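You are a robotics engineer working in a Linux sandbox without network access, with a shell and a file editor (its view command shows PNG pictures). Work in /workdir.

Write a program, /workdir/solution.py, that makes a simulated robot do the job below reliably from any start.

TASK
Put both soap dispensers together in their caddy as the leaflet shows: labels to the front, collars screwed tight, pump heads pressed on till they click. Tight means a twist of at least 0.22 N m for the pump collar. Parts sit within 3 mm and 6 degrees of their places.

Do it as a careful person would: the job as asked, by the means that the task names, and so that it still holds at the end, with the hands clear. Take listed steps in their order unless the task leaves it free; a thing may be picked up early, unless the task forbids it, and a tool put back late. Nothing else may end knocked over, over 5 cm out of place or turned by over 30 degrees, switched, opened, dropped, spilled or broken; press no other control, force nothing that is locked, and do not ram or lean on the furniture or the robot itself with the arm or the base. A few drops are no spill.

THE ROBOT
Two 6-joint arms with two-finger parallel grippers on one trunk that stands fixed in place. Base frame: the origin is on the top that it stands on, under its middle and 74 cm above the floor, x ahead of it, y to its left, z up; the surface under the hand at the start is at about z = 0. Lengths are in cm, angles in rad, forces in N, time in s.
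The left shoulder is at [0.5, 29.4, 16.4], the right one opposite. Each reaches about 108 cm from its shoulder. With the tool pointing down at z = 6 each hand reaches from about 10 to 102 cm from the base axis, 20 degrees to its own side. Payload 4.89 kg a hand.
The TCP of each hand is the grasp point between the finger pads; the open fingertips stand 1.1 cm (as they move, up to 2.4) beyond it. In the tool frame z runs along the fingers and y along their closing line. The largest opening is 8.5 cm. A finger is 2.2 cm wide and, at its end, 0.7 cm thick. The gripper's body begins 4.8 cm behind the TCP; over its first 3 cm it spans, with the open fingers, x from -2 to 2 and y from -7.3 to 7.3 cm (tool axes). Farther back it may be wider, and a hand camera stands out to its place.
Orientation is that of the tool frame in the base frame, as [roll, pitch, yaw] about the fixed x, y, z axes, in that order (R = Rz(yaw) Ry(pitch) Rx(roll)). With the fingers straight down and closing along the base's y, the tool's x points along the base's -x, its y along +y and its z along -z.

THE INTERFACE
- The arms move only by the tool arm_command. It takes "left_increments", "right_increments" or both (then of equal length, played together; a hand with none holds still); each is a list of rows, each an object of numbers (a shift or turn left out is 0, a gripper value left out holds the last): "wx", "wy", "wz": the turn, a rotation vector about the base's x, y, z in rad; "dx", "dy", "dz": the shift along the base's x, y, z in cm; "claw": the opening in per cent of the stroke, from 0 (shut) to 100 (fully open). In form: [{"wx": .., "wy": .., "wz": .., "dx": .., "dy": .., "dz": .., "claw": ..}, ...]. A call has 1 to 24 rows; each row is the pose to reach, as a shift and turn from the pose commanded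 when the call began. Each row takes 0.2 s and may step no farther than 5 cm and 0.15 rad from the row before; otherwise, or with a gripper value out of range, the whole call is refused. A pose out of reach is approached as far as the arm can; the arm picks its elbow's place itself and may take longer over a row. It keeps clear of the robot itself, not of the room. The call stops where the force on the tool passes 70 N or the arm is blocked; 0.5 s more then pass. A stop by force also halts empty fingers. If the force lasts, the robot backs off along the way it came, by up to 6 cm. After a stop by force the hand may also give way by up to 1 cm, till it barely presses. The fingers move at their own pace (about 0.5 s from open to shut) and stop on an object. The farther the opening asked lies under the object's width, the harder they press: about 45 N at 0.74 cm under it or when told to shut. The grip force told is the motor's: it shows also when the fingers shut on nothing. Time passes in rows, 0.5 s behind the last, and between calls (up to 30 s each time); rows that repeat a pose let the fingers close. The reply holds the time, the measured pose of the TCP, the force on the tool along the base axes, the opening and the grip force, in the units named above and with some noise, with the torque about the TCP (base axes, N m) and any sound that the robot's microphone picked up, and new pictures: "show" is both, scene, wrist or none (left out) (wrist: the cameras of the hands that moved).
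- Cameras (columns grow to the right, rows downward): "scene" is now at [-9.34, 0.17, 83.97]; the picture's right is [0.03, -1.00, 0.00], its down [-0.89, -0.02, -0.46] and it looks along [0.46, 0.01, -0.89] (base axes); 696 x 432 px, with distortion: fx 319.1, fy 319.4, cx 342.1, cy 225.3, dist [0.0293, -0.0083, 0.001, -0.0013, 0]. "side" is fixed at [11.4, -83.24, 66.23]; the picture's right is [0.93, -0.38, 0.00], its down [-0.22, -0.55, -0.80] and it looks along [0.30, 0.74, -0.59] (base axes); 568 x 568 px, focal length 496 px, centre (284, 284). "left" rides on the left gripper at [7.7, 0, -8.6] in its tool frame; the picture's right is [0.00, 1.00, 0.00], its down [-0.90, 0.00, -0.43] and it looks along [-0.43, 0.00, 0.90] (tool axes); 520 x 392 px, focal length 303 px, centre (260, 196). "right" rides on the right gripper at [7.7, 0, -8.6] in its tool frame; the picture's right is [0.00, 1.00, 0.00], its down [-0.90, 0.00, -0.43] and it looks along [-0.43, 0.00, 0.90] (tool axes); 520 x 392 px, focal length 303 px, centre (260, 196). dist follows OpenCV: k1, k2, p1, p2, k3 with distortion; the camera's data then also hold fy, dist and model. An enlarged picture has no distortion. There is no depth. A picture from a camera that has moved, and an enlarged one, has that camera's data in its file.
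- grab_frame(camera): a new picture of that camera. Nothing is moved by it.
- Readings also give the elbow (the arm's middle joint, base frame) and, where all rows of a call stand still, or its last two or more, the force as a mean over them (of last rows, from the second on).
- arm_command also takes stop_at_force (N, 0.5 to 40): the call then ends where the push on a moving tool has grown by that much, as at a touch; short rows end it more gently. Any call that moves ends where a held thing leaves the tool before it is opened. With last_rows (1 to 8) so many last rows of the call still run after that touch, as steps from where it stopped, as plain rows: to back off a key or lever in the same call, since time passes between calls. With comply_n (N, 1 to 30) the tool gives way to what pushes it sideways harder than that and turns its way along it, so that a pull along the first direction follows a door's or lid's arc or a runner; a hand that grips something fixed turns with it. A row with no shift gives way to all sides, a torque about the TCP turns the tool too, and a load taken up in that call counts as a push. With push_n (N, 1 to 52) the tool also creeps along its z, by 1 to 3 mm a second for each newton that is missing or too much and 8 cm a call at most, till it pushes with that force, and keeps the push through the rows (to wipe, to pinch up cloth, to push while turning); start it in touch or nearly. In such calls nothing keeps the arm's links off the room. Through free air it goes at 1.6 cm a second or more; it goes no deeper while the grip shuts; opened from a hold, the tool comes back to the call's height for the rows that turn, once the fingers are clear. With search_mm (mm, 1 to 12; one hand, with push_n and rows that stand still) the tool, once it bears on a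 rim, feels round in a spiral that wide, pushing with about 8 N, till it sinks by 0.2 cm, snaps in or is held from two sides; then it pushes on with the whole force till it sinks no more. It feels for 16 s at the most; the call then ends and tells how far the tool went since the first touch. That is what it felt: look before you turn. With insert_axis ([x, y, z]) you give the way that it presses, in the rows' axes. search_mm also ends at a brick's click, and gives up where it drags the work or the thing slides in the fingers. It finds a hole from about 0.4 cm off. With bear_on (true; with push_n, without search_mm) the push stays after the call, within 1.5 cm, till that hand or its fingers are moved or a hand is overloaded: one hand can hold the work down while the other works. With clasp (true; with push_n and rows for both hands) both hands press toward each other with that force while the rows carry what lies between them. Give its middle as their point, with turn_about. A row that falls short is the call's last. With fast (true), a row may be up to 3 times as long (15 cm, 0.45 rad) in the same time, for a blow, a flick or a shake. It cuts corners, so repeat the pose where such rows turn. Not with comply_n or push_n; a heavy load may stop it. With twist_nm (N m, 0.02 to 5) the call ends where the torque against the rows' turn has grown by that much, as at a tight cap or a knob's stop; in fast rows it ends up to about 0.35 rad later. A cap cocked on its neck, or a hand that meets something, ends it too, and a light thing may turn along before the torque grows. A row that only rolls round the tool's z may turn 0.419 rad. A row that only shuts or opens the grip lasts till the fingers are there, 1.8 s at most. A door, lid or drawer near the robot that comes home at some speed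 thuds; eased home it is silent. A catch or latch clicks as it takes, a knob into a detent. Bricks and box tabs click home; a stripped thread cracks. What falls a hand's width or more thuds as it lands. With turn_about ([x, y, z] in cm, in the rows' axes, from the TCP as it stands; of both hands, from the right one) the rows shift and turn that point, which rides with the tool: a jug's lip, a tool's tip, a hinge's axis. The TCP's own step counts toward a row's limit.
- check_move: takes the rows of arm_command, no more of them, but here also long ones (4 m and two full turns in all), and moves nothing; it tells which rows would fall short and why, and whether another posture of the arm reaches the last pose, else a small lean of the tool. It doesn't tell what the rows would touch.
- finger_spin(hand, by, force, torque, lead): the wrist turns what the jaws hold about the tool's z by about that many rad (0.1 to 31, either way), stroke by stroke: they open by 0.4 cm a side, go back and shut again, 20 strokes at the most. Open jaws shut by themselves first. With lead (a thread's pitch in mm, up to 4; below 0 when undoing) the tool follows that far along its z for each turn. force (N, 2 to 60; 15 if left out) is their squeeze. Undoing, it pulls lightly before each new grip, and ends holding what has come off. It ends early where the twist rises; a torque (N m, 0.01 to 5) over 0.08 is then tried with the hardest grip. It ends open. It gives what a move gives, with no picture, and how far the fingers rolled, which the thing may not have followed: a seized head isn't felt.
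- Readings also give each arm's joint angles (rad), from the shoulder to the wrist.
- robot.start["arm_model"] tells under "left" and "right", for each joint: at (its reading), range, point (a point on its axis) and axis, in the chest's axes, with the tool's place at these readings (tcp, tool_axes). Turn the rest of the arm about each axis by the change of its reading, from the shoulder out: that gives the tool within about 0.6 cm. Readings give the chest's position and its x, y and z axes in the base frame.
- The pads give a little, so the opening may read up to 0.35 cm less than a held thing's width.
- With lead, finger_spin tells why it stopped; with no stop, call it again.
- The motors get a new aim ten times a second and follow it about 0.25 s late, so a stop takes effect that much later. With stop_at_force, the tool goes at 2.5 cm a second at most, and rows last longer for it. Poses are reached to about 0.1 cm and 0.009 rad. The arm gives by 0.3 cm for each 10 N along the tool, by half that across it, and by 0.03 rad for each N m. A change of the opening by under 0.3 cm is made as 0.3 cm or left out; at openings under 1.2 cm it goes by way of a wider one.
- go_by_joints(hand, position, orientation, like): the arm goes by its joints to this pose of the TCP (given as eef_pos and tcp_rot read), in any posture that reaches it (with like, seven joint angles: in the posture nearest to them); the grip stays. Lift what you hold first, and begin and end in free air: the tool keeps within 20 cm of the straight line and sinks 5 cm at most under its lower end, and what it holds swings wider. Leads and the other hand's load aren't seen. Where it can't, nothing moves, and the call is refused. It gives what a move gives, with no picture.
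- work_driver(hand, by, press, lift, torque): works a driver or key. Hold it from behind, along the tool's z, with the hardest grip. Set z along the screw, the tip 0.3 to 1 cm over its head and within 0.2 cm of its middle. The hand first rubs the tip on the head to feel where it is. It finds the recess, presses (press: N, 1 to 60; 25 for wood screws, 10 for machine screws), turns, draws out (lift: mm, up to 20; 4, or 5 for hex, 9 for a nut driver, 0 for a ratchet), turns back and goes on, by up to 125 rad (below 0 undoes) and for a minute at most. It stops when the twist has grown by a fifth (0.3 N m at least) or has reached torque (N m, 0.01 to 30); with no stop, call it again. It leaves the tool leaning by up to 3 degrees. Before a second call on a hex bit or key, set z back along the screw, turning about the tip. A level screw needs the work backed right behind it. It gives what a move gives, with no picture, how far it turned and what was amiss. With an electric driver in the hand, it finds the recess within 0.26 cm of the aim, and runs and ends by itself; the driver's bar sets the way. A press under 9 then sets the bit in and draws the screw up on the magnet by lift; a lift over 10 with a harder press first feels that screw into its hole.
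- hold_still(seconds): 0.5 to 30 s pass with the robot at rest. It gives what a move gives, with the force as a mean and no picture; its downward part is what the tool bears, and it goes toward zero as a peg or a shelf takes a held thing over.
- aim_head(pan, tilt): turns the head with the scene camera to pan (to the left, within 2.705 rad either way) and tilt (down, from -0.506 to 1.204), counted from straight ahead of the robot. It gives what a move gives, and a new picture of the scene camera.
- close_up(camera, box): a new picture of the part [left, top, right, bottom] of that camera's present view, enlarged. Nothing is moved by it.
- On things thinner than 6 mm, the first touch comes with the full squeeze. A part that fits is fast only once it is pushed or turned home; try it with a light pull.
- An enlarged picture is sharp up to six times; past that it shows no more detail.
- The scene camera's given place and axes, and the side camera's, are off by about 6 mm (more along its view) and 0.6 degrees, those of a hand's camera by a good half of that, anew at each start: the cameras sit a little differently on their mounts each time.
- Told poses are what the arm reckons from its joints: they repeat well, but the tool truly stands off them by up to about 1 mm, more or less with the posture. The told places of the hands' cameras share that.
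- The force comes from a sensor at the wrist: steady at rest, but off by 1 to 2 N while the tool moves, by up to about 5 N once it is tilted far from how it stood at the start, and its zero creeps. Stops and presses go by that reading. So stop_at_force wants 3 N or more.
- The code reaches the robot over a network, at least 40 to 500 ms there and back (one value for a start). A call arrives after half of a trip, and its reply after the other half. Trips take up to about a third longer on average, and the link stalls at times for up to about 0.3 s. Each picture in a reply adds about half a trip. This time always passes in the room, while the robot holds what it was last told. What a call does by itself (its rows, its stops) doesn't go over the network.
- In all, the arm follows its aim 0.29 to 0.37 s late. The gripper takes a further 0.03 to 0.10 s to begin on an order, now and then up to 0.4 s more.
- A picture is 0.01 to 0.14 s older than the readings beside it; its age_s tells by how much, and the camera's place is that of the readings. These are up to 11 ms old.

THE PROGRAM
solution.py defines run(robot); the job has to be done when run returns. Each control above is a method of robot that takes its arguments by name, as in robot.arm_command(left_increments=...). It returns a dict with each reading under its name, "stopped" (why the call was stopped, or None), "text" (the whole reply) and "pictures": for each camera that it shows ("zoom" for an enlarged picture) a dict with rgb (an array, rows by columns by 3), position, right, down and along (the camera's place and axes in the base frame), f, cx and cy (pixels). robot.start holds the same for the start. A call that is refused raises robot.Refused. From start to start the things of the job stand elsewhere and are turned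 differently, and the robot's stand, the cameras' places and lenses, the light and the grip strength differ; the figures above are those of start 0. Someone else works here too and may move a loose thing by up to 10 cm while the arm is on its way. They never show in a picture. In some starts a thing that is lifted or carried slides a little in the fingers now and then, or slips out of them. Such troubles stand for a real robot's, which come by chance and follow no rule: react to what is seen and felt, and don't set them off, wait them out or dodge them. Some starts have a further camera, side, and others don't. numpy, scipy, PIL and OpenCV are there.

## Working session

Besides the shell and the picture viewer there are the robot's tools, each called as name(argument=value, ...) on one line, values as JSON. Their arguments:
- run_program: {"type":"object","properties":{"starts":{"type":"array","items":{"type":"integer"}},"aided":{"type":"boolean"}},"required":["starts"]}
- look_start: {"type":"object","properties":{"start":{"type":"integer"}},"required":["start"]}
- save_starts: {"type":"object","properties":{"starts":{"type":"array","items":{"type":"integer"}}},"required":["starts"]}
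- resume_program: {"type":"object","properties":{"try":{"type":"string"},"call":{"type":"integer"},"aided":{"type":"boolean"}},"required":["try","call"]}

Start 0 reads:
clock: 0.0
left_eef_pos: [55.85, 5.49, 30.53]
left_tcp_rot: [-3.142, 0.0, -3.141]
left_contact_force: [0.0, 0.0, 0.0]
left_torque: [0.0, 0.0, 0.0]
left_finger_gap: 8.51
left_grip_force: 0.1
left_joint angles: [0.414, 0.267, 0.0, 1.372, 1.639, 1.571, 0.414]
left_elbow: [16.01, 36.9, 57.4]
right_eef_pos: [61.16, -43.61, 27.13]
right_tcp_rot: [3.141, 0.0, 3.14]
right_contact_force: [0.0, 0.0, 0.0]
right_torque: [0.0, 0.0, 0.0]
right_finger_gap: 8.51
right_grip_force: 0.1
right_joint angles: [-0.274, 0.119, 0.0, 1.639, 1.758, 1.571, -0.274]
right_elbow: [10.99, -42.72, 58.59]
chest position: [-0.01, -0.01, 16.39]
chest axes: [[1.0, 0.0, 0.0], [0.0, 1.0, 0.0], [0.0, 0.0, 1.0]]
head pan, tilt: [0.026, 1.089]
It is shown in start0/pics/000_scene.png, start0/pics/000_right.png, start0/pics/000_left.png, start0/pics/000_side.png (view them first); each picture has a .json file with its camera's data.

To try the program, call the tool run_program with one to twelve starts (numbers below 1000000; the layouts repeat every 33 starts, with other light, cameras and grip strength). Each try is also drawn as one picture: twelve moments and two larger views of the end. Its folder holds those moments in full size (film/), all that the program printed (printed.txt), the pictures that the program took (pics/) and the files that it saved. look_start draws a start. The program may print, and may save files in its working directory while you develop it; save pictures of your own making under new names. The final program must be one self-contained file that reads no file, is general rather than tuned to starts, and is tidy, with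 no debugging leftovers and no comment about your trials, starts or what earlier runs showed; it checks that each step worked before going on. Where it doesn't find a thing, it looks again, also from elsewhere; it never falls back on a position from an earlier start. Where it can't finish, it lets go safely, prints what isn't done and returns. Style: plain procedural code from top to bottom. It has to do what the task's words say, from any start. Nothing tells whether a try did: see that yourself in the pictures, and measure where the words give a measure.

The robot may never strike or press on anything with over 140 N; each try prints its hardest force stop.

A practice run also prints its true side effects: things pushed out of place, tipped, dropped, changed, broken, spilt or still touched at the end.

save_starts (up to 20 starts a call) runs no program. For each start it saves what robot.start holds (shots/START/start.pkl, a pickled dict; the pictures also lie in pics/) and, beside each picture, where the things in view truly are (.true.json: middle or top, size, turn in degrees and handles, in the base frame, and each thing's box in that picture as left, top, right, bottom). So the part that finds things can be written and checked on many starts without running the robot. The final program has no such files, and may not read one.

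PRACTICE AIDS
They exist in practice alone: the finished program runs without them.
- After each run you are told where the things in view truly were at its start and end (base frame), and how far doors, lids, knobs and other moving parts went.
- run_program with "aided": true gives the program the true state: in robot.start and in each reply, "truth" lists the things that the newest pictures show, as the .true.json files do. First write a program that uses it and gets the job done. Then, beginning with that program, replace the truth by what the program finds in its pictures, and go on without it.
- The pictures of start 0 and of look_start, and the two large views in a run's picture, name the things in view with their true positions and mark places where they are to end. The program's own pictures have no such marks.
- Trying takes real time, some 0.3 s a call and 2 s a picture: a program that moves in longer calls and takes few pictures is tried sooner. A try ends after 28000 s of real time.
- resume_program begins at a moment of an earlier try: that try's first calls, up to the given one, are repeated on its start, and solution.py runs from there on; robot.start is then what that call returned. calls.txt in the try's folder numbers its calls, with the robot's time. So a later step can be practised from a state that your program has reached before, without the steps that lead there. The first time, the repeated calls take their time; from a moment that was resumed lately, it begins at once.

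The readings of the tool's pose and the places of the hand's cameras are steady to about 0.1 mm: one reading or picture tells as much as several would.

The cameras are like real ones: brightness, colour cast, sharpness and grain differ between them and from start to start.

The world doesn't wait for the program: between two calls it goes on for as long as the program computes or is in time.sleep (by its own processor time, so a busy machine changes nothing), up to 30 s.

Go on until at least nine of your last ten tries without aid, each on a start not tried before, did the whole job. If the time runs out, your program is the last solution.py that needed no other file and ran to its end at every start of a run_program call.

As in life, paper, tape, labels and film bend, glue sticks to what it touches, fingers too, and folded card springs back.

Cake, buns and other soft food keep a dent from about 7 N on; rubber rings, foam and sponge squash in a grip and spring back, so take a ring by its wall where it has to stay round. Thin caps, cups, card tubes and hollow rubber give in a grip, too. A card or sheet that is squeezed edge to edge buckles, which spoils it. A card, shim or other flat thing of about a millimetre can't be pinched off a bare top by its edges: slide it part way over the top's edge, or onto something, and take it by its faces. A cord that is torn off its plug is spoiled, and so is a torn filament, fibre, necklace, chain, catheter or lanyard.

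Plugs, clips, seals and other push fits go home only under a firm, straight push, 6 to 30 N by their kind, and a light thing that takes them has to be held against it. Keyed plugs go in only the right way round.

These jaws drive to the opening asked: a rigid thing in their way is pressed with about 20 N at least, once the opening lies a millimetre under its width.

```bash
cd /workdir; ls -laR . | head -50; cat start0/pics/*.json; nproc; free -g; python3 -V; pip list 2>/dev/null
```

```text
.:
total 16
drwxr-xr-x  4 agent agent 4096 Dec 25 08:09 .
drwxr-xr-x 22 root  root  4096 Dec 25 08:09 ..
drwxr-xr-x  2 agent agent 4096 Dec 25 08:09 pics
drwxr-xr-x  3 agent agent 4096 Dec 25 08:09 start0

./pics:
total 8
drwxr-xr-x 2 agent agent 4096 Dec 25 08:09 .
drwxr-xr-x 4 agent agent 4096 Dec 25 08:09 ..

./start0:
total 12
drwxr-xr-x 3 agent agent 4096 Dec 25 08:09 .
drwxr-xr-x 4 agent agent 4096 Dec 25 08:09 ..
drwxr-xr-x 2 agent agent 4096 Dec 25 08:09 pics

./start0/pics:
total 1552
drwxr-xr-x 2 agent agent   4096 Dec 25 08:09 .
drwxr-xr-x 3 agent agent   4096 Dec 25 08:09 ..
-rw-r--r-- 1 agent agent    193 Jan  1  1970 000_left.json
-rw-r--r-- 1 agent agent 289788 Jan  1  1970 000_left.png
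-rw-r--r-- 1 agent agent    193 Jan  1  1970 000_right.json
-rw-r--r-- 1 agent agent 277489 Jan  1  1970 000_right.png
-rw-r--r-- 1 agent agent    271 Jan  1  1970 000_scene.json
-rw-r--r-- 1 agent agent 473527 Jan  1  1970 000_scene.png
-rw-r--r-- 1 agent agent    194 Jan  1  1970 000_side.json
-rw-r--r-- 1 agent agent 519255 Jan  1  1970 000_side.png
{"position": [48.09, 5.55, 39.12], "right": [0.0004, 1.0, -0.0003], "down": [0.9026, -0.0003, 0.4305], "along": [0.4305, -0.0004, -0.9026], "f": 302.6, "cx": 260.0, "cy": 196.0, "age_s": 0.025}{"position": [53.51, -43.58, 35.7], "right": [0.0028, 1.0, 0.0001], "down": [0.9024, -0.0025, 0.4309], "along": [0.4309, -0.0011, -0.9024], "f": 302.6, "cx": 260.0, "cy": 196.0, "age_s": 0.041}{"position": [-9.34, 0.17, 83.97], "right": [0.0262, -0.9997, 0.0], "down": [-0.8857, -0.0232, -0.4637], "along": [0.4635, 0.0121, -0.886], "f": 319.1, "cx": 342.1, "cy": 225.3, "fy": 319.4, "dist": [0.0293, -0.0083, 0.001, -0.0013, 0], "model": "radial", "age_s": 0.028}{"position": [11.4, -83.24, 66.23], "right": [0.9258, -0.378, 0.0], "down": [-0.2248, -0.5506, -0.8039], "along": [0.3039, 0.7443, -0.5947], "f": 496.3, "cx": 284.0, "cy": 284.0, "age_s": 0.039}2
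               total        used        free      shared  buff/cache   available
Mem:               3           0           3           0           0           3
Swap:              0           0           0
Python 3.13.15
```

View /workdir/start0/pics/000_scene.png

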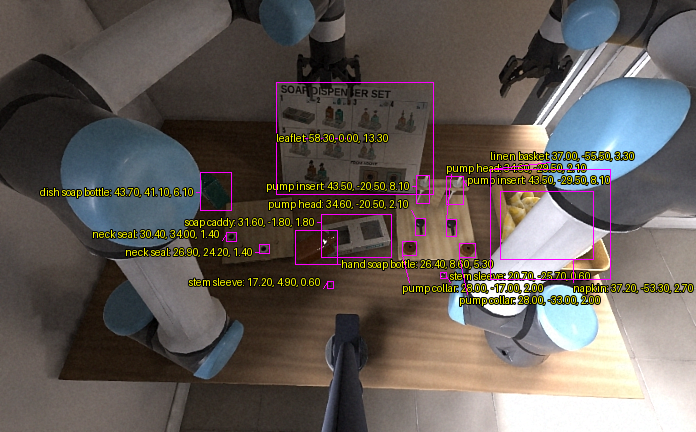

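View /workdir/start0/pics/000_right.png

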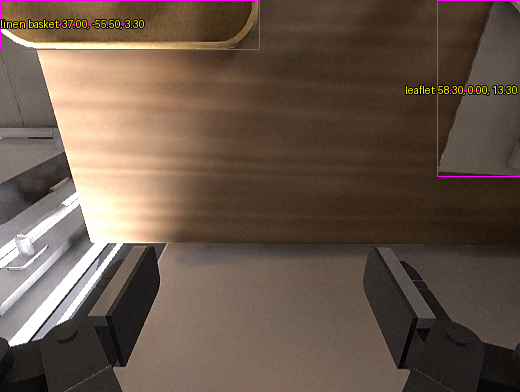

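View /workdir/start0/pics/000_left.png

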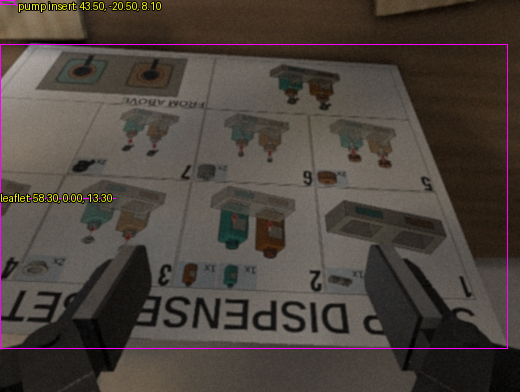

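View /workdir/start0/pics/000_side.png

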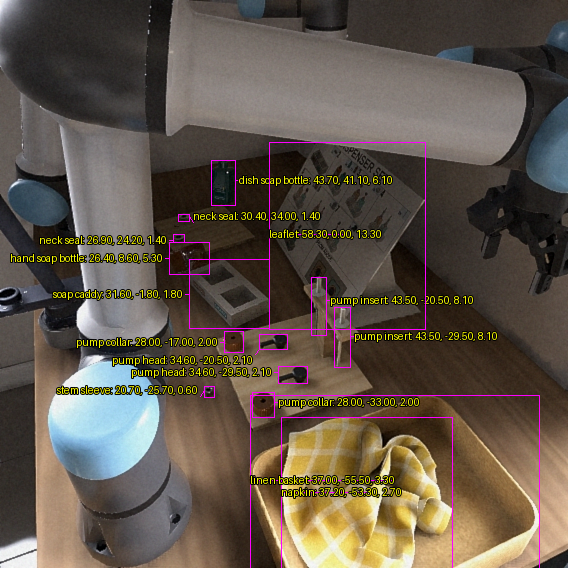

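save_starts(starts=[0,1,2,3,4,5,6,7,8,9,10,11,12,13,14,15,16,17,18,19])

```text
shots/0: start.pkl, pics/000_scene.true.json, pics/000_right.true.json, pics/000_left.true.json, pics/000_side.true.json
shots/1: start.pkl, pics/000_scene.true.json, pics/000_right.true.json, pics/000_left.true.json, pics/000_side.true.json
shots/2: start.pkl, pics/000_scene.true.json, pics/000_right.true.json, pics/000_left.true.json, pics/000_side.true.json
shots/3: start.pkl, pics/000_scene.true.json, pics/000_right.true.json, pics/000_left.true.json, pics/000_side.true.json
shots/4: start.pkl, pics/000_scene.true.json, pics/000_right.true.json, pics/000_left.true.json, pics/000_side.true.json
shots/5: start.pkl, pics/000_scene.true.json, pics/000_right.true.json, pics/000_left.true.json, pics/000_side.true.json
shots/6: start.pkl, pics/000_scene.true.json, pics/000_right.true.json, pics/000_left.true.json, pics/000_side.true.json
shots/7: start.pkl, pics/000_scene.true.json, pics/000_right.true.json, pics/000_left.true.json, pics/000_side.true.json
shots/8: start.pkl, pics/000_scene.true.json, pics/000_right.true.json, pics/000_left.true.json, pics/000_side.true.json
shots/9: start.pkl, pics/000_scene.true.json, pics/000_right.true.json, pics/000_left.true.json, pics/000_side.true.json
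shots/10: start.pkl, pics/000_scene.true.json, pics/000_right.true.json, pics/000_left.true.json, pics/000_side.true.json
shots/11: start.pkl, pics/000_scene.true.json, pics/000_right.true.json, pics/000_left.true.json, pics/000_side.true.json
shots/12: start.pkl, pics/000_scene.true.json, pics/000_right.true.json, pics/000_left.true.json, pics/000_side.true.json
shots/13: start.pkl, pics/000_scene.true.json, pics/000_right.true.json, pics/000_left.true.json, pics/000_side.true.json
shots/14: start.pkl, pics/000_scene.true.json, pics/000_right.true.json, pics/000_left.true.json, pics/000_side.true.json
shots/15: start.pkl, pics/000_scene.true.json, pics/000_right.true.json, pics/000_left.true.json, pics/000_side.true.json
shots/16: start.pkl, pics/000_scene.true.json, pics/000_right.true.json, pics/000_left.true.json, pics/000_side.true.json
shots/17: start.pkl, pics/000_scene.true.json, pics/000_right.true.json, pics/000_left.true.json, pics/000_side.true.json
shots/18: start.pkl, pics/000_scene.true.json, pics/000_right.true.json, pics/000_left.true.json, pics/000_side.true.json
shots/19: start.pkl, pics/000_scene.true.json, pics/000_right.true.json, pics/000_left.true.json, pics/000_side.true.json
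```

look_start(start=1)

```text
clock: 0.0
left_eef_pos: [56.47, 19.92, 28.53]
left_tcp_rot: [-3.142, 0.0, 3.141]
left_contact_force: [0.0, 0.0, 0.0]
left_torque: [0.0, 0.0, 0.0]
left_finger_gap: 8.52
left_grip_force: 0.0
left_joint angles: [0.166, 0.11, 0.0, 1.613, 1.723, 1.571, 0.166]
left_elbow: [10.52, 40.5, 58.58]
right_eef_pos: [62.07, -24.96, 31.64]
right_tcp_rot: [3.142, 0.0, -3.141]
right_contact_force: [0.0, 0.0, 0.0]
right_torque: [0.0, 0.0, 0.0]
right_finger_gap: 8.52
right_grip_force: 0.0
right_joint angles: [0.065, 0.188, 0.0, 1.442, 1.63, 1.571, 0.063]
right_elbow: [13.91, -40.79, 58.19]
chest position: [-0.01, -0.0, 16.39]
chest axes: [[1.0, 0.0, 0.0], [0.0, 1.0, 0.0], [0.0, 0.0, 1.0]]
pictures: runs/002_start1/pics/000_scene.png, runs/002_start1/pics/000_right.png, runs/002_start1/pics/000_left.png, runs/002_start1/pics/000_side.png
```

```bash
cd /workdir; cat shots/0/pics/000_scene.true.json; echo; ls shots/0/pics; python3 -c "
import pickle
s=pickle.load(open('shots/0/start.pkl','rb'))
for k,v in s.items():
    if k=='pictures':
        for c,p in v.items(): print(c,{a:(b if a!='rgb' else b.shape) for a,b in p.items()})
    else: print(k,v)
"
```

```text
{"time_s": 0.0, "things": [{"name": "soap caddy", "centre": [31.6, -1.8, 1.8], "size": [18.0, 8.8, 3.6], "yaw": -76.0, "tilt": 0, "foot_top_z": [0.0, 3.6], "box": [321, 214, 391, 257]}, {"name": "hand soap bottle", "centre": [26.4, 8.6, 5.3], "size": [5.4, 5.4, 11.3], "yaw": 103.0, "tilt": 56, "foot_top_z": [-0.1, 10.7], "box": [295, 230, 337, 264]}, {"name": "neck seal", "centre": [30.4, 34.0, 1.4], "size": [2.7, 2.7, 0.8], "yaw": -135.0, "tilt": 0, "foot_top_z": [1.0, 1.8], "box": [226, 232, 236, 241]}, {"name": "pump insert", "centre": [43.5, -20.5, 8.1], "size": [2.6, 2.6, 13.4], "yaw": -90.0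, "tilt": 0, "foot_top_z": [1.4, 14.8], "box": [416, 175, 429, 203]}, {"name": "stem sleeve", "centre": [17.2, 4.9, 0.6], "size": [1.4, 1.4, 1.2], "yaw": -58.0, "tilt": 0, "foot_top_z": [0.0, 1.2], "box": [327, 281, 333, 288]}, {"name": "dish soap bottle", "centre": [43.7, 41.1, 6.1], "size": [5.4, 5.4, 11.3], "yaw": -130.0, "tilt": 12, "foot_top_z": [0.0, 12.1], "box": [200, 172, 231, 210]}, {"name": "neck seal", "centre": [26.9, 24.2, 1.4], "size": [2.7, 2.7, 0.8], "yaw": 69.0, "tilt": 0, "foot_top_z": [1.0, 1.8], "box": [259, 244, 269, 253]}, {"name": "pump insert", "centre": [43.5, -29.5, 8.1], "size": [2.6, 2.6, 13.4], "yaw": -90.0, "tilt": 0, "foot_top_z": [1.4, 14.8], "box": [446, 176, 463, 204]}, {"name": "stem sleeve", "centre": [20.7, -25.7, 0.6], "size": [1.4, 1.4, 1.2], "yaw": 8.0, "tilt": 0, "foot_top_z": [0.0, 1.2], "box": [440, 272, 446, 278]}, {"name": "pump collar", "centre": [28.0, -17.0, 2.0], "size": [3.5, 3.5, 2.0], "yaw": -90.0, "tilt": 0, "foot_top_z": [1.0, 3.0], "box": [402, 241, 416, 255]}, {"name": "pump head", "centre": [34.6, -20.5, 2.1], "size": [2.6, 5.3, 2.2], "yaw": -90.0, "tilt": 0, "foot_top_z": [1.0, 3.2], "box": [415, 218, 425, 235]}, {"name": "pump collar", "centre": [28.0, -33.0, 2.0], "size": [3.5, 3.5, 2.0], "yaw": -90.0, "tilt": 0, "foot_top_z": [1.0, 3.0], "box": [459, 243, 475, 257]}, {"name": "pump head", "centre": [34.6, -29.5, 2.1], "size": [2.6, 5.3, 2.2], "yaw": -90.0, "tilt": 0, "foot_top_z": [1.0, 3.2], "box": [446, 219, 456, 236]}, {"name": "leaflet", "centre": [58.3, 0.0, 13.3], "size": [42.0, 19.3, 26.5], "yaw": -93.0, "tilt": 0, "foot_top_z": [0.0, 26.5], "box": [276, 82, 433, 194]}, {"name": "napkin", "centre": [37.2, -53.3, 2.7], "corners": [[25.3, -47.5, 3.1], [28.8, -66.4, 2.0], [45.0, -59.4, 2.5], [40.7, -44.6,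 5.2]], "top_z": 6.8, "own_corners": [[41.1, -53.1, 0.6], [45.0, -59.4, 2.5], [28.7, -66.2, 0.7], [29.4, -41.4, 4.4]], "lies_open": 0.36, "box": [500, 191, 593, 259]}, {"name": "linen basket", "centre": [37.0, -55.5, 3.3], "size": [23.0, 32.0, 6.5], "yaw": -90.0, "tilt": 0, "foot_top_z": [0.0, 6.5], "box": [490, 169, 610, 279]}]}
000_left.json
000_left.png
000_left.true.json
000_right.json
000_right.png
000_right.true.json
000_scene.json
000_scene.png
000_scene.true.json
000_side.json
000_side.png
000_side.true.json
stopped None
text clock: 0.0
left_eef_pos: [55.85, 5.49, 30.53]
left_tcp_rot: [-3.142, 0.0, -3.141]
left_contact_force: [0.0, 0.0, 0.0]
left_torque: [0.0, 0.0, 0.0]
left_finger_gap: 8.51
left_grip_force: 0.1
left_joint angles: [0.414, 0.267, 0.0, 1.372, 1.639, 1.571, 0.414]
left_elbow: [16.01, 36.9, 57.4]
right_eef_pos: [61.16, -43.61, 27.13]
right_tcp_rot: [3.141, 0.0, 3.14]
right_contact_force: [0.0, 0.0, 0.0]
right_torque: [0.0, 0.0, 0.0]
right_finger_gap: 8.51
right_grip_force: 0.1
right_joint angles: [-0.274, 0.119, 0.0, 1.639, 1.758, 1.571, -0.274]
right_elbow: [10.99, -42.72, 58.59]
chest position: [-0.01, -0.01, 16.39]
chest axes: [[1.0, 0.0, 0.0], [0.0, 1.0, 0.0], [0.0, 0.0, 1.0]]
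head pan, tilt: [0.026, 1.089]
clock 0.0
left_eef_pos [55.85, 5.49, 30.53]
left_tcp_rot [-3.142, 0.0, -3.141]
left_contact_force [0.0, 0.0, 0.0]
left_torque [0.0, 0.0, 0.0]
left_finger_gap 8.51
left_grip_force 0.1
left_joint angles [0.414, 0.267, 0.0, 1.372, 1.639, 1.571, 0.414]
left_elbow [16.01, 36.9, 57.4]
right_eef_pos [61.16, -43.61, 27.13]
right_tcp_rot [3.141, 0.0, 3.14]
right_contact_force [0.0, 0.0, 0.0]
right_torque [0.0, 0.0, 0.0]
right_finger_gap 8.51
right_grip_force 0.1
right_joint angles [-0.274, 0.119, 0.0, 1.639, 1.758, 1.571, -0.274]
right_elbow [10.99, -42.72, 58.59]
chest position [-0.01, -0.01, 16.39]
chest axes [[1.0, 0.0, 0.0], [0.0, 1.0, 0.0], [0.0, 0.0, 1.0]]
head pan, tilt [0.026, 1.089]
scene {'position': array([-9.34,  0.17, 83.97]), 'right': array([ 0.0262, -0.9997,  0.    ]), 'down': array([-0.8857, -0.0232, -0.4637]), 'along': array([ 0.4635,  0.0121, -0.886 ]), 'f': 319.1, 'cx': 342.1, 'cy': 225.3, 'fy': 319.4, 'dist': array([ 0.0293, -0.0083,  0.001 , -0.0013,  0.    ]), 'model': 'radial', 'age_s': 0.028, 'rgb': (432, 696, 3)}
right {'position': array([ 53.51, -43.58,  35.7 ]), 'right': array([2.8e-03, 1.0e+00, 1.0e-04]), 'down': array([ 0.9024, -0.0025,  0.4309]), 'along': array([ 0.4309, -0.0011, -0.9024]), 'f': 302.6, 'cx': 260.0, 'cy': 196.0, 'age_s': 0.041, 'rgb': (392, 520, 3)}
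left {'position': array([48.09,  5.55, 39.12]), 'right': array([ 4.e-04,  1.e+00, -3.e-04]), 'down': array([ 9.026e-01, -3.000e-04,  4.305e-01]), 'along': array([ 4.305e-01, -4.000e-04, -9.026e-01]), 'f': 302.6, 'cx': 260.0, 'cy': 196.0, 'age_s': 0.025, 'rgb': (392, 520, 3)}
side {'position': array([ 11.4 , -83.24,  66.23]), 'right': array([ 0.9258, -0.378 ,  0.    ]), 'down': array([-0.2248, -0.5506, -0.8039]), 'along': array([ 0.3039,  0.7443, -0.5947]), 'f': 496.3, 'cx': 284.0, 'cy': 284.0, 'age_s': 0.039, 'rgb': (568, 568, 3)}
arm_model {'left': {'at': [0.41329, 0.26704, 0.0, 1.37165, 1.63852, 1.5708, 0.41399], 'range': [[-2.96706, 2.96706], [-1.65806, 1.95477], [0.0, 0.0], [0.03491, 2.86234], [-1.15192, 4.76475], [-2.96706, 2.96706], [-3.05433, 3.05433]], 'point': [[6.0, 42.0, 0.0], [0.46, 29.36, 0.0], [0.46, 29.36, 0.0], [15.99, 36.86, 41.0], [51.8, 21.15, 38.34], [46.7, 9.52, 38.34], [55.86, 5.5, 28.34]], 'axis': [[0.0, 0.0, -1.0], [0.4017, 0.9158, 0.0], [0.0, 0.0, 0.0], [0.4017, 0.9158, 0.0], [-0.4017, -0.9158, 0.0], [0.9158, -0.4017, -0.0002], [0.0002, 0.0, 1.0]], 'slides': [False, False, False, False, False, False, False], 'tcp': [55.85, 5.5, 14.13], 'tool_axes': [[-1.0, -0.0007, 0.0002], [-0.0007, 1.0, 0.0], [-0.0002, 0.0, -1.0]]}, 'right': {'at': [-0.27454, 0.11833, 0.0, 1.63921, 1.75772, 1.57027, -0.27314], 'range': [[-2.96706, 2.96706], [-1.65806, 1.95477], [0.0, 0.0], [0.03491, 2.86234], [-1.15192, 4.76475], [-2.96706, 2.96706], [-3.05433, 3.05433]], 'point': [[6.0, -42.0, 0.0], [9.74, -28.72, 0.0], [9.74, -28.72, 0.0], [11.02, -42.69, 42.21], [48.09, -53.13, 34.93], [51.54, -40.9, 34.93], [61.16, -43.61, 24.93]], 'axis': [[0.0, 0.0, 1.0], [0.2711, 0.9625, 0.0], [0.0, 0.0, 0.0], [0.2711, 0.9625, 0.0], [-0.2711, -0.9625, 0.0], [-0.9625, 0.2711, -0.0003], [0.0004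, 0.0004, -1.0]], 'slides': [False, False, False, False, False, False, False], 'tcp': [61.17, -43.61, 10.73], 'tool_axes': [[-1.0, 0.0014, -0.0004], [0.0014, 1.0, 0.0004], [0.0004, 0.0004, -1.0]]}}
```

View /workdir/runs/002_start1/pics/000_scene.png

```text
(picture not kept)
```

View /workdir/runs/002_start1/pics/000_side.png

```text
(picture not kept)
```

save_starts(starts=[20,21,22,23,24,25,26,27,28,29,30,31,32,33,34,35,36,37,38,39])

```text
shots/20: start.pkl, pics/000_scene.true.json, pics/000_right.true.json, pics/000_left.true.json, pics/000_side.true.json
shots/21: start.pkl, pics/000_scene.true.json, pics/000_right.true.json, pics/000_left.true.json, pics/000_side.true.json
shots/22: start.pkl, pics/000_scene.true.json, pics/000_right.true.json, pics/000_left.true.json, pics/000_side.true.json
shots/23: start.pkl, pics/000_scene.true.json, pics/000_right.true.json, pics/000_left.true.json, pics/000_side.true.json
shots/24: start.pkl, pics/000_scene.true.json, pics/000_right.true.json, pics/000_left.true.json, pics/000_side.true.json
shots/25: start.pkl, pics/000_scene.true.json, pics/000_right.true.json, pics/000_left.true.json, pics/000_side.true.json
shots/26: start.pkl, pics/000_scene.true.json, pics/000_right.true.json, pics/000_left.true.json, pics/000_side.true.json
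shots/27: start.pkl, pics/000_scene.true.json, pics/000_right.true.json, pics/000_left.true.json, pics/000_side.true.json
shots/28: start.pkl, pics/000_scene.true.json, pics/000_right.true.json, pics/000_left.true.json, pics/000_side.true.json
shots/29: start.pkl, pics/000_scene.true.json, pics/000_right.true.json, pics/000_left.true.json, pics/000_side.true.json
shots/30: start.pkl, pics/000_scene.true.json, pics/000_right.true.json, pics/000_left.true.json, pics/000_side.true.json
shots/31: start.pkl, pics/000_scene.true.json, pics/000_right.true.json, pics/000_left.true.json, pics/000_side.true.json
shots/32: start.pkl, pics/000_scene.true.json, pics/000_right.true.json, pics/000_left.true.json, pics/000_side.true.json
shots/33: start.pkl, pics/000_scene.true.json, pics/000_right.true.json, pics/000_left.true.json, pics/000_side.true.json
shots/34: start.pkl, pics/000_scene.true.json, pics/000_right.true.json, pics/000_left.true.json, pics/000_side.true.json
shots/35: start.pkl, pics/000_scene.true.json, pics/000_right.true.json, pics/000_left.true.json, pics/000_side.true.json
shots/36: start.pkl, pics/000_scene.true.json, pics/000_right.true.json, pics/000_left.true.json, pics/000_side.true.json
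shots/37: start.pkl, pics/000_scene.true.json, pics/000_right.true.json, pics/000_left.true.json, pics/000_side.true.json
shots/38: start.pkl, pics/000_scene.true.json, pics/000_right.true.json, pics/000_left.true.json, pics/000_side.true.json
shots/39: start.pkl, pics/000_scene.true.json, pics/000_right.true.json, pics/000_left.true.json, pics/000_side.true.json
```

```bash
cd /workdir; cat > tab.py <<'E'
import pickle,json,glob,sys
import numpy as np
def things(i):
    T={}
    for f in sorted(glob.glob(f'shots/{i}/pics/*.true.json')):
        for t in json.load(open(f))['things']:
            T[(t['name'],tuple(t['centre']))]=t
    return [T[k] for k in sorted(T)]
if __name__=='__main__':
  for i in map(int,sys.argv[1:]):
    s=pickle.load(open(f'shots/{i}/start.pkl','rb'))
    print('==',i,s['left_eef_pos'],s['right_eef_pos'],s.get('head pan, tilt'),s['chest position'])
    for c,p in s['pictures'].items():
        if c in('scene','side'): print('  ',c,p['position'],p['along'],p['f'],p['rgb'].shape,p.get('model'))
    for t in things(i):
        print('     ',t['name'],t['centre'],t.get('size'),t.get('yaw'),t.get('tilt'),t.get('foot_top_z'))
E
python3 tab.py 0 1 2 3 4 5 6 7
```

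```text
== 0 [55.85, 5.49, 30.53] [61.16, -43.61, 27.13] [0.026, 1.089] [-0.01, -0.01, 16.39]
   scene [-9.34  0.17 83.97] [ 0.4635  0.0121 -0.886 ] 319.1 (432, 696, 3) radial
   side [ 11.4  -83.24  66.23] [ 0.3039  0.7443 -0.5947] 496.3 (568, 568, 3) None
      dish soap bottle [43.7, 41.1, 6.1] [5.4, 5.4, 11.3] -130.0 12 [0.0, 12.1]
      hand soap bottle [26.4, 8.6, 5.3] [5.4, 5.4, 11.3] 103.0 56 [-0.1, 10.7]
      leaflet [58.3, 0.0, 13.3] [42.0, 19.3, 26.5] -93.0 0 [0.0, 26.5]
      linen basket [37.0, -55.5, 3.3] [23.0, 32.0, 6.5] -90.0 0 [0.0, 6.5]
      napkin [37.2, -53.3, 2.7] None None None None
      neck seal [26.9, 24.2, 1.4] [2.7, 2.7, 0.8] 69.0 0 [1.0, 1.8]
      neck seal [30.4, 34.0, 1.4] [2.7, 2.7, 0.8] -135.0 0 [1.0, 1.8]
      pump collar [28.0, -33.0, 2.0] [3.5, 3.5, 2.0] -90.0 0 [1.0, 3.0]
      pump collar [28.0, -17.0, 2.0] [3.5, 3.5, 2.0] -90.0 0 [1.0, 3.0]
      pump head [34.6, -29.5, 2.1] [2.6, 5.3, 2.2] -90.0 0 [1.0, 3.2]
      pump head [34.6, -20.5, 2.1] [2.6, 5.3, 2.2] -90.0 0 [1.0, 3.2]
      pump insert [43.5, -29.5, 8.1] [2.6, 2.6, 13.4] -90.0 0 [1.4, 14.8]
      pump insert [43.5, -20.5, 8.1] [2.6, 2.6, 13.4] -90.0 0 [1.4, 14.8]
      soap caddy [31.6, -1.8, 1.8] [18.0, 8.8, 3.6] -76.0 0 [0.0, 3.6]
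      stem sleeve [17.2, 4.9, 0.6] [1.4, 1.4, 1.2] -58.0 0 [0.0, 1.2]
      stem sleeve [20.7, -25.7, 0.6] [1.4, 1.4, 1.2] 8.0 0 [0.0, 1.2]
== 1 [56.47, 19.92, 28.53] [62.07, -24.96, 31.64] None [-0.01, -0.0, 16.39]
   scene [  4.98 -64.68  65.45] [ 0.3654  0.6755 -0.6405] 591.8 (432, 696, 3) radial
   side [  5.87  -5.37 104.18] [ 0.2992  0.0241 -0.9539] 587.4 (568, 568, 3) None
      bottle board [32.4, 32.3, 0.7] [20.0, 20.0, 1.4] -91.0 0 [0.0, 1.4]
      dish soap bottle [34.3, 25.9, 6.7] [5.4, 5.4, 11.3] -7.0 0 [1.0, 12.3]
      hand soap bottle [19.6, 5.2, 5.7] [5.4, 5.4, 11.3] -55.0 0 [0.0, 11.3]
      leaflet [59.8, 8.0, 13.3] [42.0, 19.3, 26.5] -93.0 0 [0.0, 26.5]
      neck seal [43.2, 38.1, 0.9] [2.7, 2.7, 0.8] 110.0 44 [-0.6, 2.5]
      neck seal [44.6, 14.6, 0.4] [2.7, 2.7, 0.8] 87.0 0 [0.0, 0.8]
      pump board [36.0, -15.0, 5.7] [22.0, 22.0, 11.4] -90.0 0 [0.0, 11.4]
      pump collar [26.8, -22.2, 2.0] [3.5, 3.5, 2.0] -109.0 0 [1.0, 3.0]
      pump collar [28.0, -7.0, 2.0] [3.5, 3.5, 2.0] -90.0 0 [1.0, 3.0]
      pump head [34.6, -19.5, 2.1] [2.6, 5.3, 2.2] -90.0 0 [1.0, 3.2]
      pump head [34.6, -10.5, 2.1] [2.6, 5.3, 2.2] -90.0 0 [1.0, 3.2]
      pump insert [43.5, -19.5, 8.1] [2.6, 2.6, 13.4] -90.0 0 [1.4, 14.8]
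      pump insert [43.5, -10.5, 8.1] [2.6, 2.6, 13.4] -90.0 0 [1.4, 14.8]
      soap caddy [34.0, 10.0, 1.8] [18.0, 8.8, 3.6] -90.0 0 [0.0, 3.6]
      stem sleeve [20.1, -2.7, 0.6] [1.4, 1.4, 1.2] 57.0 0 [0.0, 1.2]
      stem sleeve [33.0, -2.4, 0.6] [1.4, 1.4, 1.2] -60.0 0 [0.0, 1.2]
== 2 [65.12, 27.0, 30.95] [61.86, -37.25, 30.15] None [-0.01, 0.0, 16.4]
   scene [ 37.12 -51.48  98.05] [-0.0124  0.5462 -0.8376] 527.2 (432, 696, 3) radial
   side [ 22.54 -88.59  33.98] [ 0.2509  0.945  -0.2099] 543.1 (568, 568, 3) None
      dish soap bottle [21.3, 19.1, 5.7] [5.4, 5.4, 11.3] 124.0 0 [0.0, 11.3]
      hand soap bottle [40.4, 51.0, 6.1] [5.4, 5.4, 11.3] 62.0 13 [0.0, 12.2]
      leaflet [60.8, 7.7, 13.3] [42.0, 19.3, 26.5] -81.0 0 [0.0, 26.5]
      linen basket [37.0, -45.5, 3.3] [23.0, 32.0, 6.5] -90.0 0 [0.0, 6.5]
      napkin [37.3, -43.3, 2.7] None None None None
      neck seal [20.1, 31.5, 0.4] [2.7, 2.7, 0.8] 143.0 0 [0.0, 0.8]
      neck seal [44.1, 6.8, 0.4] [2.7, 2.7, 0.8] 46.0 0 [0.0, 0.8]
      pump collar [28.0, -7.0, 2.0] [3.5, 3.5, 2.0] -90.0 0 [1.0, 3.0]
      pump collar [29.3, -24.4, 2.0] [3.5, 3.5, 2.0] 6.0 0 [1.0, 3.0]
      pump head [34.7, -19.5, 2.1] [2.6, 5.3, 2.2] -90.0 0 [1.0, 3.2]
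      pump head [34.7, -10.5, 2.1] [2.6, 5.3, 2.2] -90.0 0 [1.0, 3.2]
      pump insert [43.5, -19.5, 8.1] [2.6, 2.6, 13.4] -90.0 0 [1.4, 14.8]
      pump insert [43.5, -10.5, 8.1] [2.6, 2.6, 13.4] -90.0 0 [1.4, 14.8]
      soap caddy [34.0, 10.0, 1.8] [18.0, 8.8, 3.6] -90.0 0 [0.0, 3.6]
      stem sleeve [20.8, 3.8, 0.6] [1.4, 1.4, 1.2] 33.0 0 [0.0, 1.2]
      stem sleeve [24.6, 5.2, 0.6] [1.4, 1.4, 1.2] -50.0 0 [0.0, 1.2]
== 3 [56.72, 25.83, 35.93] [52.15, -20.63, 31.37] None [0.02, -0.02, 16.4]
   scene [22.32 71.85 75.6 ] [ 0.1483 -0.6195 -0.7709] 553.2 (432, 696, 3) radial
   side [  6.74 -11.18  98.99] [ 0.3298  0.2071 -0.921 ] 531.8 (568, 568, 3) None
      dish soap bottle [33.0, 32.6, 6.7] [5.4, 5.4, 11.3] 76.0 0 [1.0, 12.3]
      hand soap bottle [19.9, 40.8, 5.7] [5.4, 5.4, 11.3] -94.0 0 [0.0, 11.3]
      leaflet [58.0, 13.6, 13.3] [42.0, 19.3, 26.5] -91.0 0 [0.0, 26.5]
      napkin [37.2, -38.3, 2.7] None None None None
      neck seal [22.8, 7.6, 0.4] [2.7, 2.7, 0.8] 170.0 0 [0.0, 0.8]
      neck seal [23.3, 22.6, 0.4] [2.7, 2.7, 0.8] 36.0 0 [0.0, 0.8]
      pump board [34.8, -9.9, 5.7] [22.0, 22.0, 11.4] -91.0 0 [0.0, 11.4]
      pump collar [26.7, -17.7, 2.0] [3.5, 3.5, 2.0] -91.0 0 [1.0, 3.0]
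      pump collar [27.0, -1.7, 2.0] [3.5, 3.5, 2.0] -91.0 0 [1.0, 3.0]
      pump head [33.4, -14.4, 2.1] [2.6, 5.3, 2.2] -91.0 0 [1.0, 3.2]
      pump head [33.6, -5.4, 2.1] [2.6, 5.3, 2.2] -91.0 0 [1.0, 3.2]
      pump insert [42.2, -14.6, 8.1] [2.6, 2.6, 13.4] -91.0 0 [1.4, 14.8]
      pump insert [42.5, -5.6, 8.1] [2.6, 2.6, 13.4] -91.0 0 [1.4, 14.8]
      soap caddy [35.5, 14.4, 1.8] [18.0, 8.8, 3.6] -102.0 0 [0.0, 3.6]
      stem sleeve [24.2, 17.1, 0.6] [1.4, 1.4, 1.2] -30.0 0 [0.0, 1.2]
      stem sleeve [26.3, -25.5, 0.6] [1.4, 1.4, 1.2] 177.0 0 [0.0, 1.2]
== 4 [55.78, 5.15, 29.6] [50.88, -31.33, 28.9] None [-0.0, 0.0, 16.39]
   scene [ 25.96 -70.21  64.92] [ 0.0931  0.7153 -0.6926] 591.8 (432, 696, 3) radial
   side [ -27.38 -120.74  105.75] [ 0.376   0.68   -0.6295] 780.3 (568, 568, 3) None
      dish soap bottle [38.5, 31.8, 6.7] [5.4, 5.4, 11.3] -51.0 0 [1.0, 12.3]
      hand soap bottle [21.7, 28.4, 5.7] [5.4, 5.4, 11.3] 177.0 0 [0.0, 11.3]
      leaflet [59.4, -1.1, 13.3] [42.0, 19.3, 26.5] -85.0 0 [0.0, 26.5]
      napkin [37.2, -53.3, 2.7] None None None None
      neck seal [25.0, 15.0, 0.9] [2.7, 2.7, 0.8] 147.0 42 [-0.6, 2.4]
      neck seal [39.2, 23.8, 1.4] [2.7, 2.7, 0.8] -169.0 0 [1.0, 1.8]
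      pump board [36.0, -25.0, 5.7] [22.0, 22.0, 11.4] -90.0 0 [0.0, 11.4]
      pump collar [26.9, -16.1, 2.0] [3.5, 3.5, 2.0] 42.0 0 [1.0, 3.0]
      pump collar [28.0, -33.0, 2.0] [3.5, 3.5, 2.0] -90.0 0 [1.0, 3.0]
      pump head [34.6, -29.5, 2.1] [2.6, 5.3, 2.2] -90.0 0 [1.0, 3.2]
      pump head [34.6, -20.5, 2.1] [2.6, 5.3, 2.2] -90.0 0 [1.0, 3.2]
      pump insert [43.5, -29.5, 8.1] [2.6, 2.6, 13.4] -90.0 0 [1.4, 14.8]
      pump insert [43.5, -20.5, 8.1] [2.6, 2.6, 13.4] -90.0 0 [1.4, 14.8]
      soap caddy [34.5, -2.6, 1.8] [18.0, 8.8, 3.6] -90.0 0 [0.0, 3.6]
      stem sleeve [37.2, -15.0, 1.6] [1.4, 1.4, 1.2] -20.0 0 [1.0, 2.2]
      stem sleeve [45.3, -3.2, 0.6] [1.4, 1.4, 1.2] 5.0 0 [0.0, 1.2]
== 5 [49.86, 25.78, 27.33] [53.57, -16.46, 36.74] None [-0.01, 0.01, 16.39]
   scene [ -3.16 -24.23  94.33] [ 0.3513  0.4017 -0.8457] 591.8 (432, 696, 3) radial
   side [  60.93 -149.58  150.76] [-0.1474  0.7422 -0.6538] 780.3 (568, 568, 3) None
      bottle board [32.8, 40.6, 0.7] [20.0, 20.0, 1.4] -83.0 0 [0.0, 1.4]
      dish soap bottle [19.6, 40.0, 6.1] [5.4, 5.4, 11.3] 143.0 11 [-0.1, 12.4]
      hand soap bottle [21.8, 58.2, 2.7] [5.4, 5.4, 11.3] 91.0 90 [0.0, 5.4]
      leaflet [57.8, 14.2, 13.3] [42.0, 19.3, 26.5] -92.0 0 [0.0, 26.5]
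      neck seal [29.0, 40.5, 1.4] [2.7, 2.7, 0.8] 88.0 0 [1.0, 1.8]
      neck seal [42.8, 24.6, 0.4] [2.7, 2.7, 0.8] -3.0 0 [0.0, 0.8]
      pump board [36.0, -10.0, 5.7] [22.0, 22.0, 11.4] -90.0 0 [0.0, 11.4]
      pump collar [28.0, -18.0, 2.0] [3.5, 3.5, 2.0] -90.0 0 [1.0, 3.0]
      pump collar [28.0, -2.0, 2.0] [3.5, 3.5, 2.0] -90.0 0 [1.0, 3.0]
      pump head [34.6, -14.5, 2.1] [2.6, 5.3, 2.2] -90.0 0 [1.0, 3.2]
      pump head [34.6, -5.5, 2.1] [2.6, 5.3, 2.2] -90.0 0 [1.0, 3.2]
      pump insert [43.5, -14.5, 8.1] [2.6, 2.6, 13.4] -90.0 0 [1.4, 14.8]
      pump insert [43.5, -5.5, 8.1] [2.6, 2.6, 13.4] -90.0 0 [1.4, 14.8]
      soap caddy [32.9, 13.5, 1.8] [18.0, 8.8, 3.6] -108.0 0 [0.0, 3.6]
      stem sleeve [19.4, 6.7, 0.6] [1.4, 1.4, 1.2] 151.0 0 [0.0, 1.2]
      stem sleeve [21.0, -18.5, 0.6] [1.4, 1.4, 1.2] -82.0 0 [0.0, 1.2]
== 6 [55.24, 56.17, 35.61] [55.73, -6.49, 26.45] None [-0.0, -0.01, 16.41]
   scene [ 35.46 -34.66  94.5 ] [-0.1217  0.4873 -0.8647] 562.6 (432, 696, 3) radial
   side [-10.06   9.52 143.04] [ 0.3184  0.0806 -0.9445] 780.3 (568, 568, 3) None
      dish soap bottle [36.9, 52.6, 6.7] [5.4, 5.4, 11.3] 31.0 0 [1.0, 12.3]
      hand soap bottle [24.6, 15.8, 5.7] [5.4, 5.4, 11.3] 69.0 0 [0.0, 11.3]
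      leaflet [57.3, 20.7, 13.3] [42.0, 19.3, 26.5] -89.0 0 [0.0, 26.5]
      napkin [37.2, -33.3, 2.7] None None None None
      neck seal [18.4, 24.0, 0.4] [2.7, 2.7, 0.8] -68.0 0 [0.0, 0.8]
      neck seal [45.8, 52.2, 0.9] [2.7, 2.7, 0.8] -143.0 39 [-0.6, 2.4]
      pump board [33.9, -3.8, 5.7] [22.0, 22.0, 11.4] -89.0 0 [0.0, 11.4]
      pump collar [25.2, -12.9, 2.0] [3.5, 3.5, 2.0] 171.0 0 [1.0, 3.0]
      pump collar [25.7, 4.1, 2.0] [3.5, 3.5, 2.0] -89.0 0 [1.0, 3.0]
      pump head [32.4, 0.7, 2.1] [2.6, 5.3, 2.2] -89.0 0 [1.0, 3.2]
      pump head [32.6, -8.3, 2.1] [2.6, 5.3, 2.2] -89.0 0 [1.0, 3.2]
      pump insert [41.3, 0.9, 8.1] [2.6, 2.6, 13.4] -89.0 0 [1.4, 14.8]
      pump insert [41.5, -8.1, 8.1] [2.6, 2.6, 13.4] -89.0 0 [1.4, 14.8]
      soap caddy [35.1, 19.9, 1.8] [18.0, 8.8, 3.6] -89.0 0 [0.0, 3.6]
      stem sleeve [25.8, -8.4, 1.6] [1.4, 1.4, 1.2] -72.0 0 [1.0, 2.2]
      stem sleeve [37.7, 3.9, 1.6] [1.4, 1.4, 1.2] -67.0 0 [1.0, 2.2]
== 7 [62.6, 34.31, 33.94] [55.79, -22.47, 33.71] None [0.02, -0.02, 16.4]
   scene [  4.03   2.51 106.03] [ 0.3426  0.0431 -0.9385] 383.1 (432, 696, 3) radial
   side [ 54.91 -13.96 139.46] [-0.2034  0.1948 -0.9595] 780.3 (568, 568, 3) None
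      dish soap bottle [42.9, 46.1, 5.7] [5.4, 5.4, 11.3] 137.0 0 [0.0, 11.3]
      hand soap bottle [22.8, 16.1, 5.7] [5.4, 5.4, 11.3] 125.0 0 [0.0, 11.3]
      leaflet [58.1, 10.6, 13.3] [42.0, 19.3, 26.5] -89.0 0 [0.0, 26.5]
      napkin [37.2, -43.3, 2.7] None None None None
      neck seal [20.2, 25.8, 0.4] [2.7, 2.7, 0.8] 103.0 0 [0.0, 0.8]
      neck seal [39.9, 36.3, 1.4] [2.7, 2.7, 0.8] -15.0 0 [1.0, 1.8]
      pump board [36.0, -15.0, 5.7] [22.0, 22.0, 11.4] -90.0 0 [0.0, 11.4]
      pump collar [28.0, -23.0, 2.0] [3.5, 3.5, 2.0] -90.0 0 [1.0, 3.0]
      pump collar [28.0, -7.0, 2.0] [3.5, 3.5, 2.0] -90.0 0 [1.0, 3.0]
      pump head [34.6, -19.5, 2.1] [2.6, 5.3, 2.2] -90.0 0 [1.0, 3.2]
      pump head [35.0, -11.6, 2.1] [2.6, 5.3, 2.2] 98.0 0 [1.0, 3.2]
      pump insert [43.5, -19.5, 8.1] [2.6, 2.6, 13.4] -90.0 0 [1.4, 14.8]
      pump insert [43.5, -10.5, 8.1] [2.6, 2.6, 13.4] -90.0 0 [1.4, 14.8]
      soap caddy [36.3, 10.5, 1.8] [18.0, 8.8, 3.6] -74.0 0 [0.0, 3.6]
      stem sleeve [22.1, -7.1, 0.6] [1.4, 1.4, 1.2] -106.0 0 [0.0, 1.2]
      stem sleeve [23.0, 5.9, 0.6] [1.4, 1.4, 1.2] -84.0 0 [0.0, 1.2]
```

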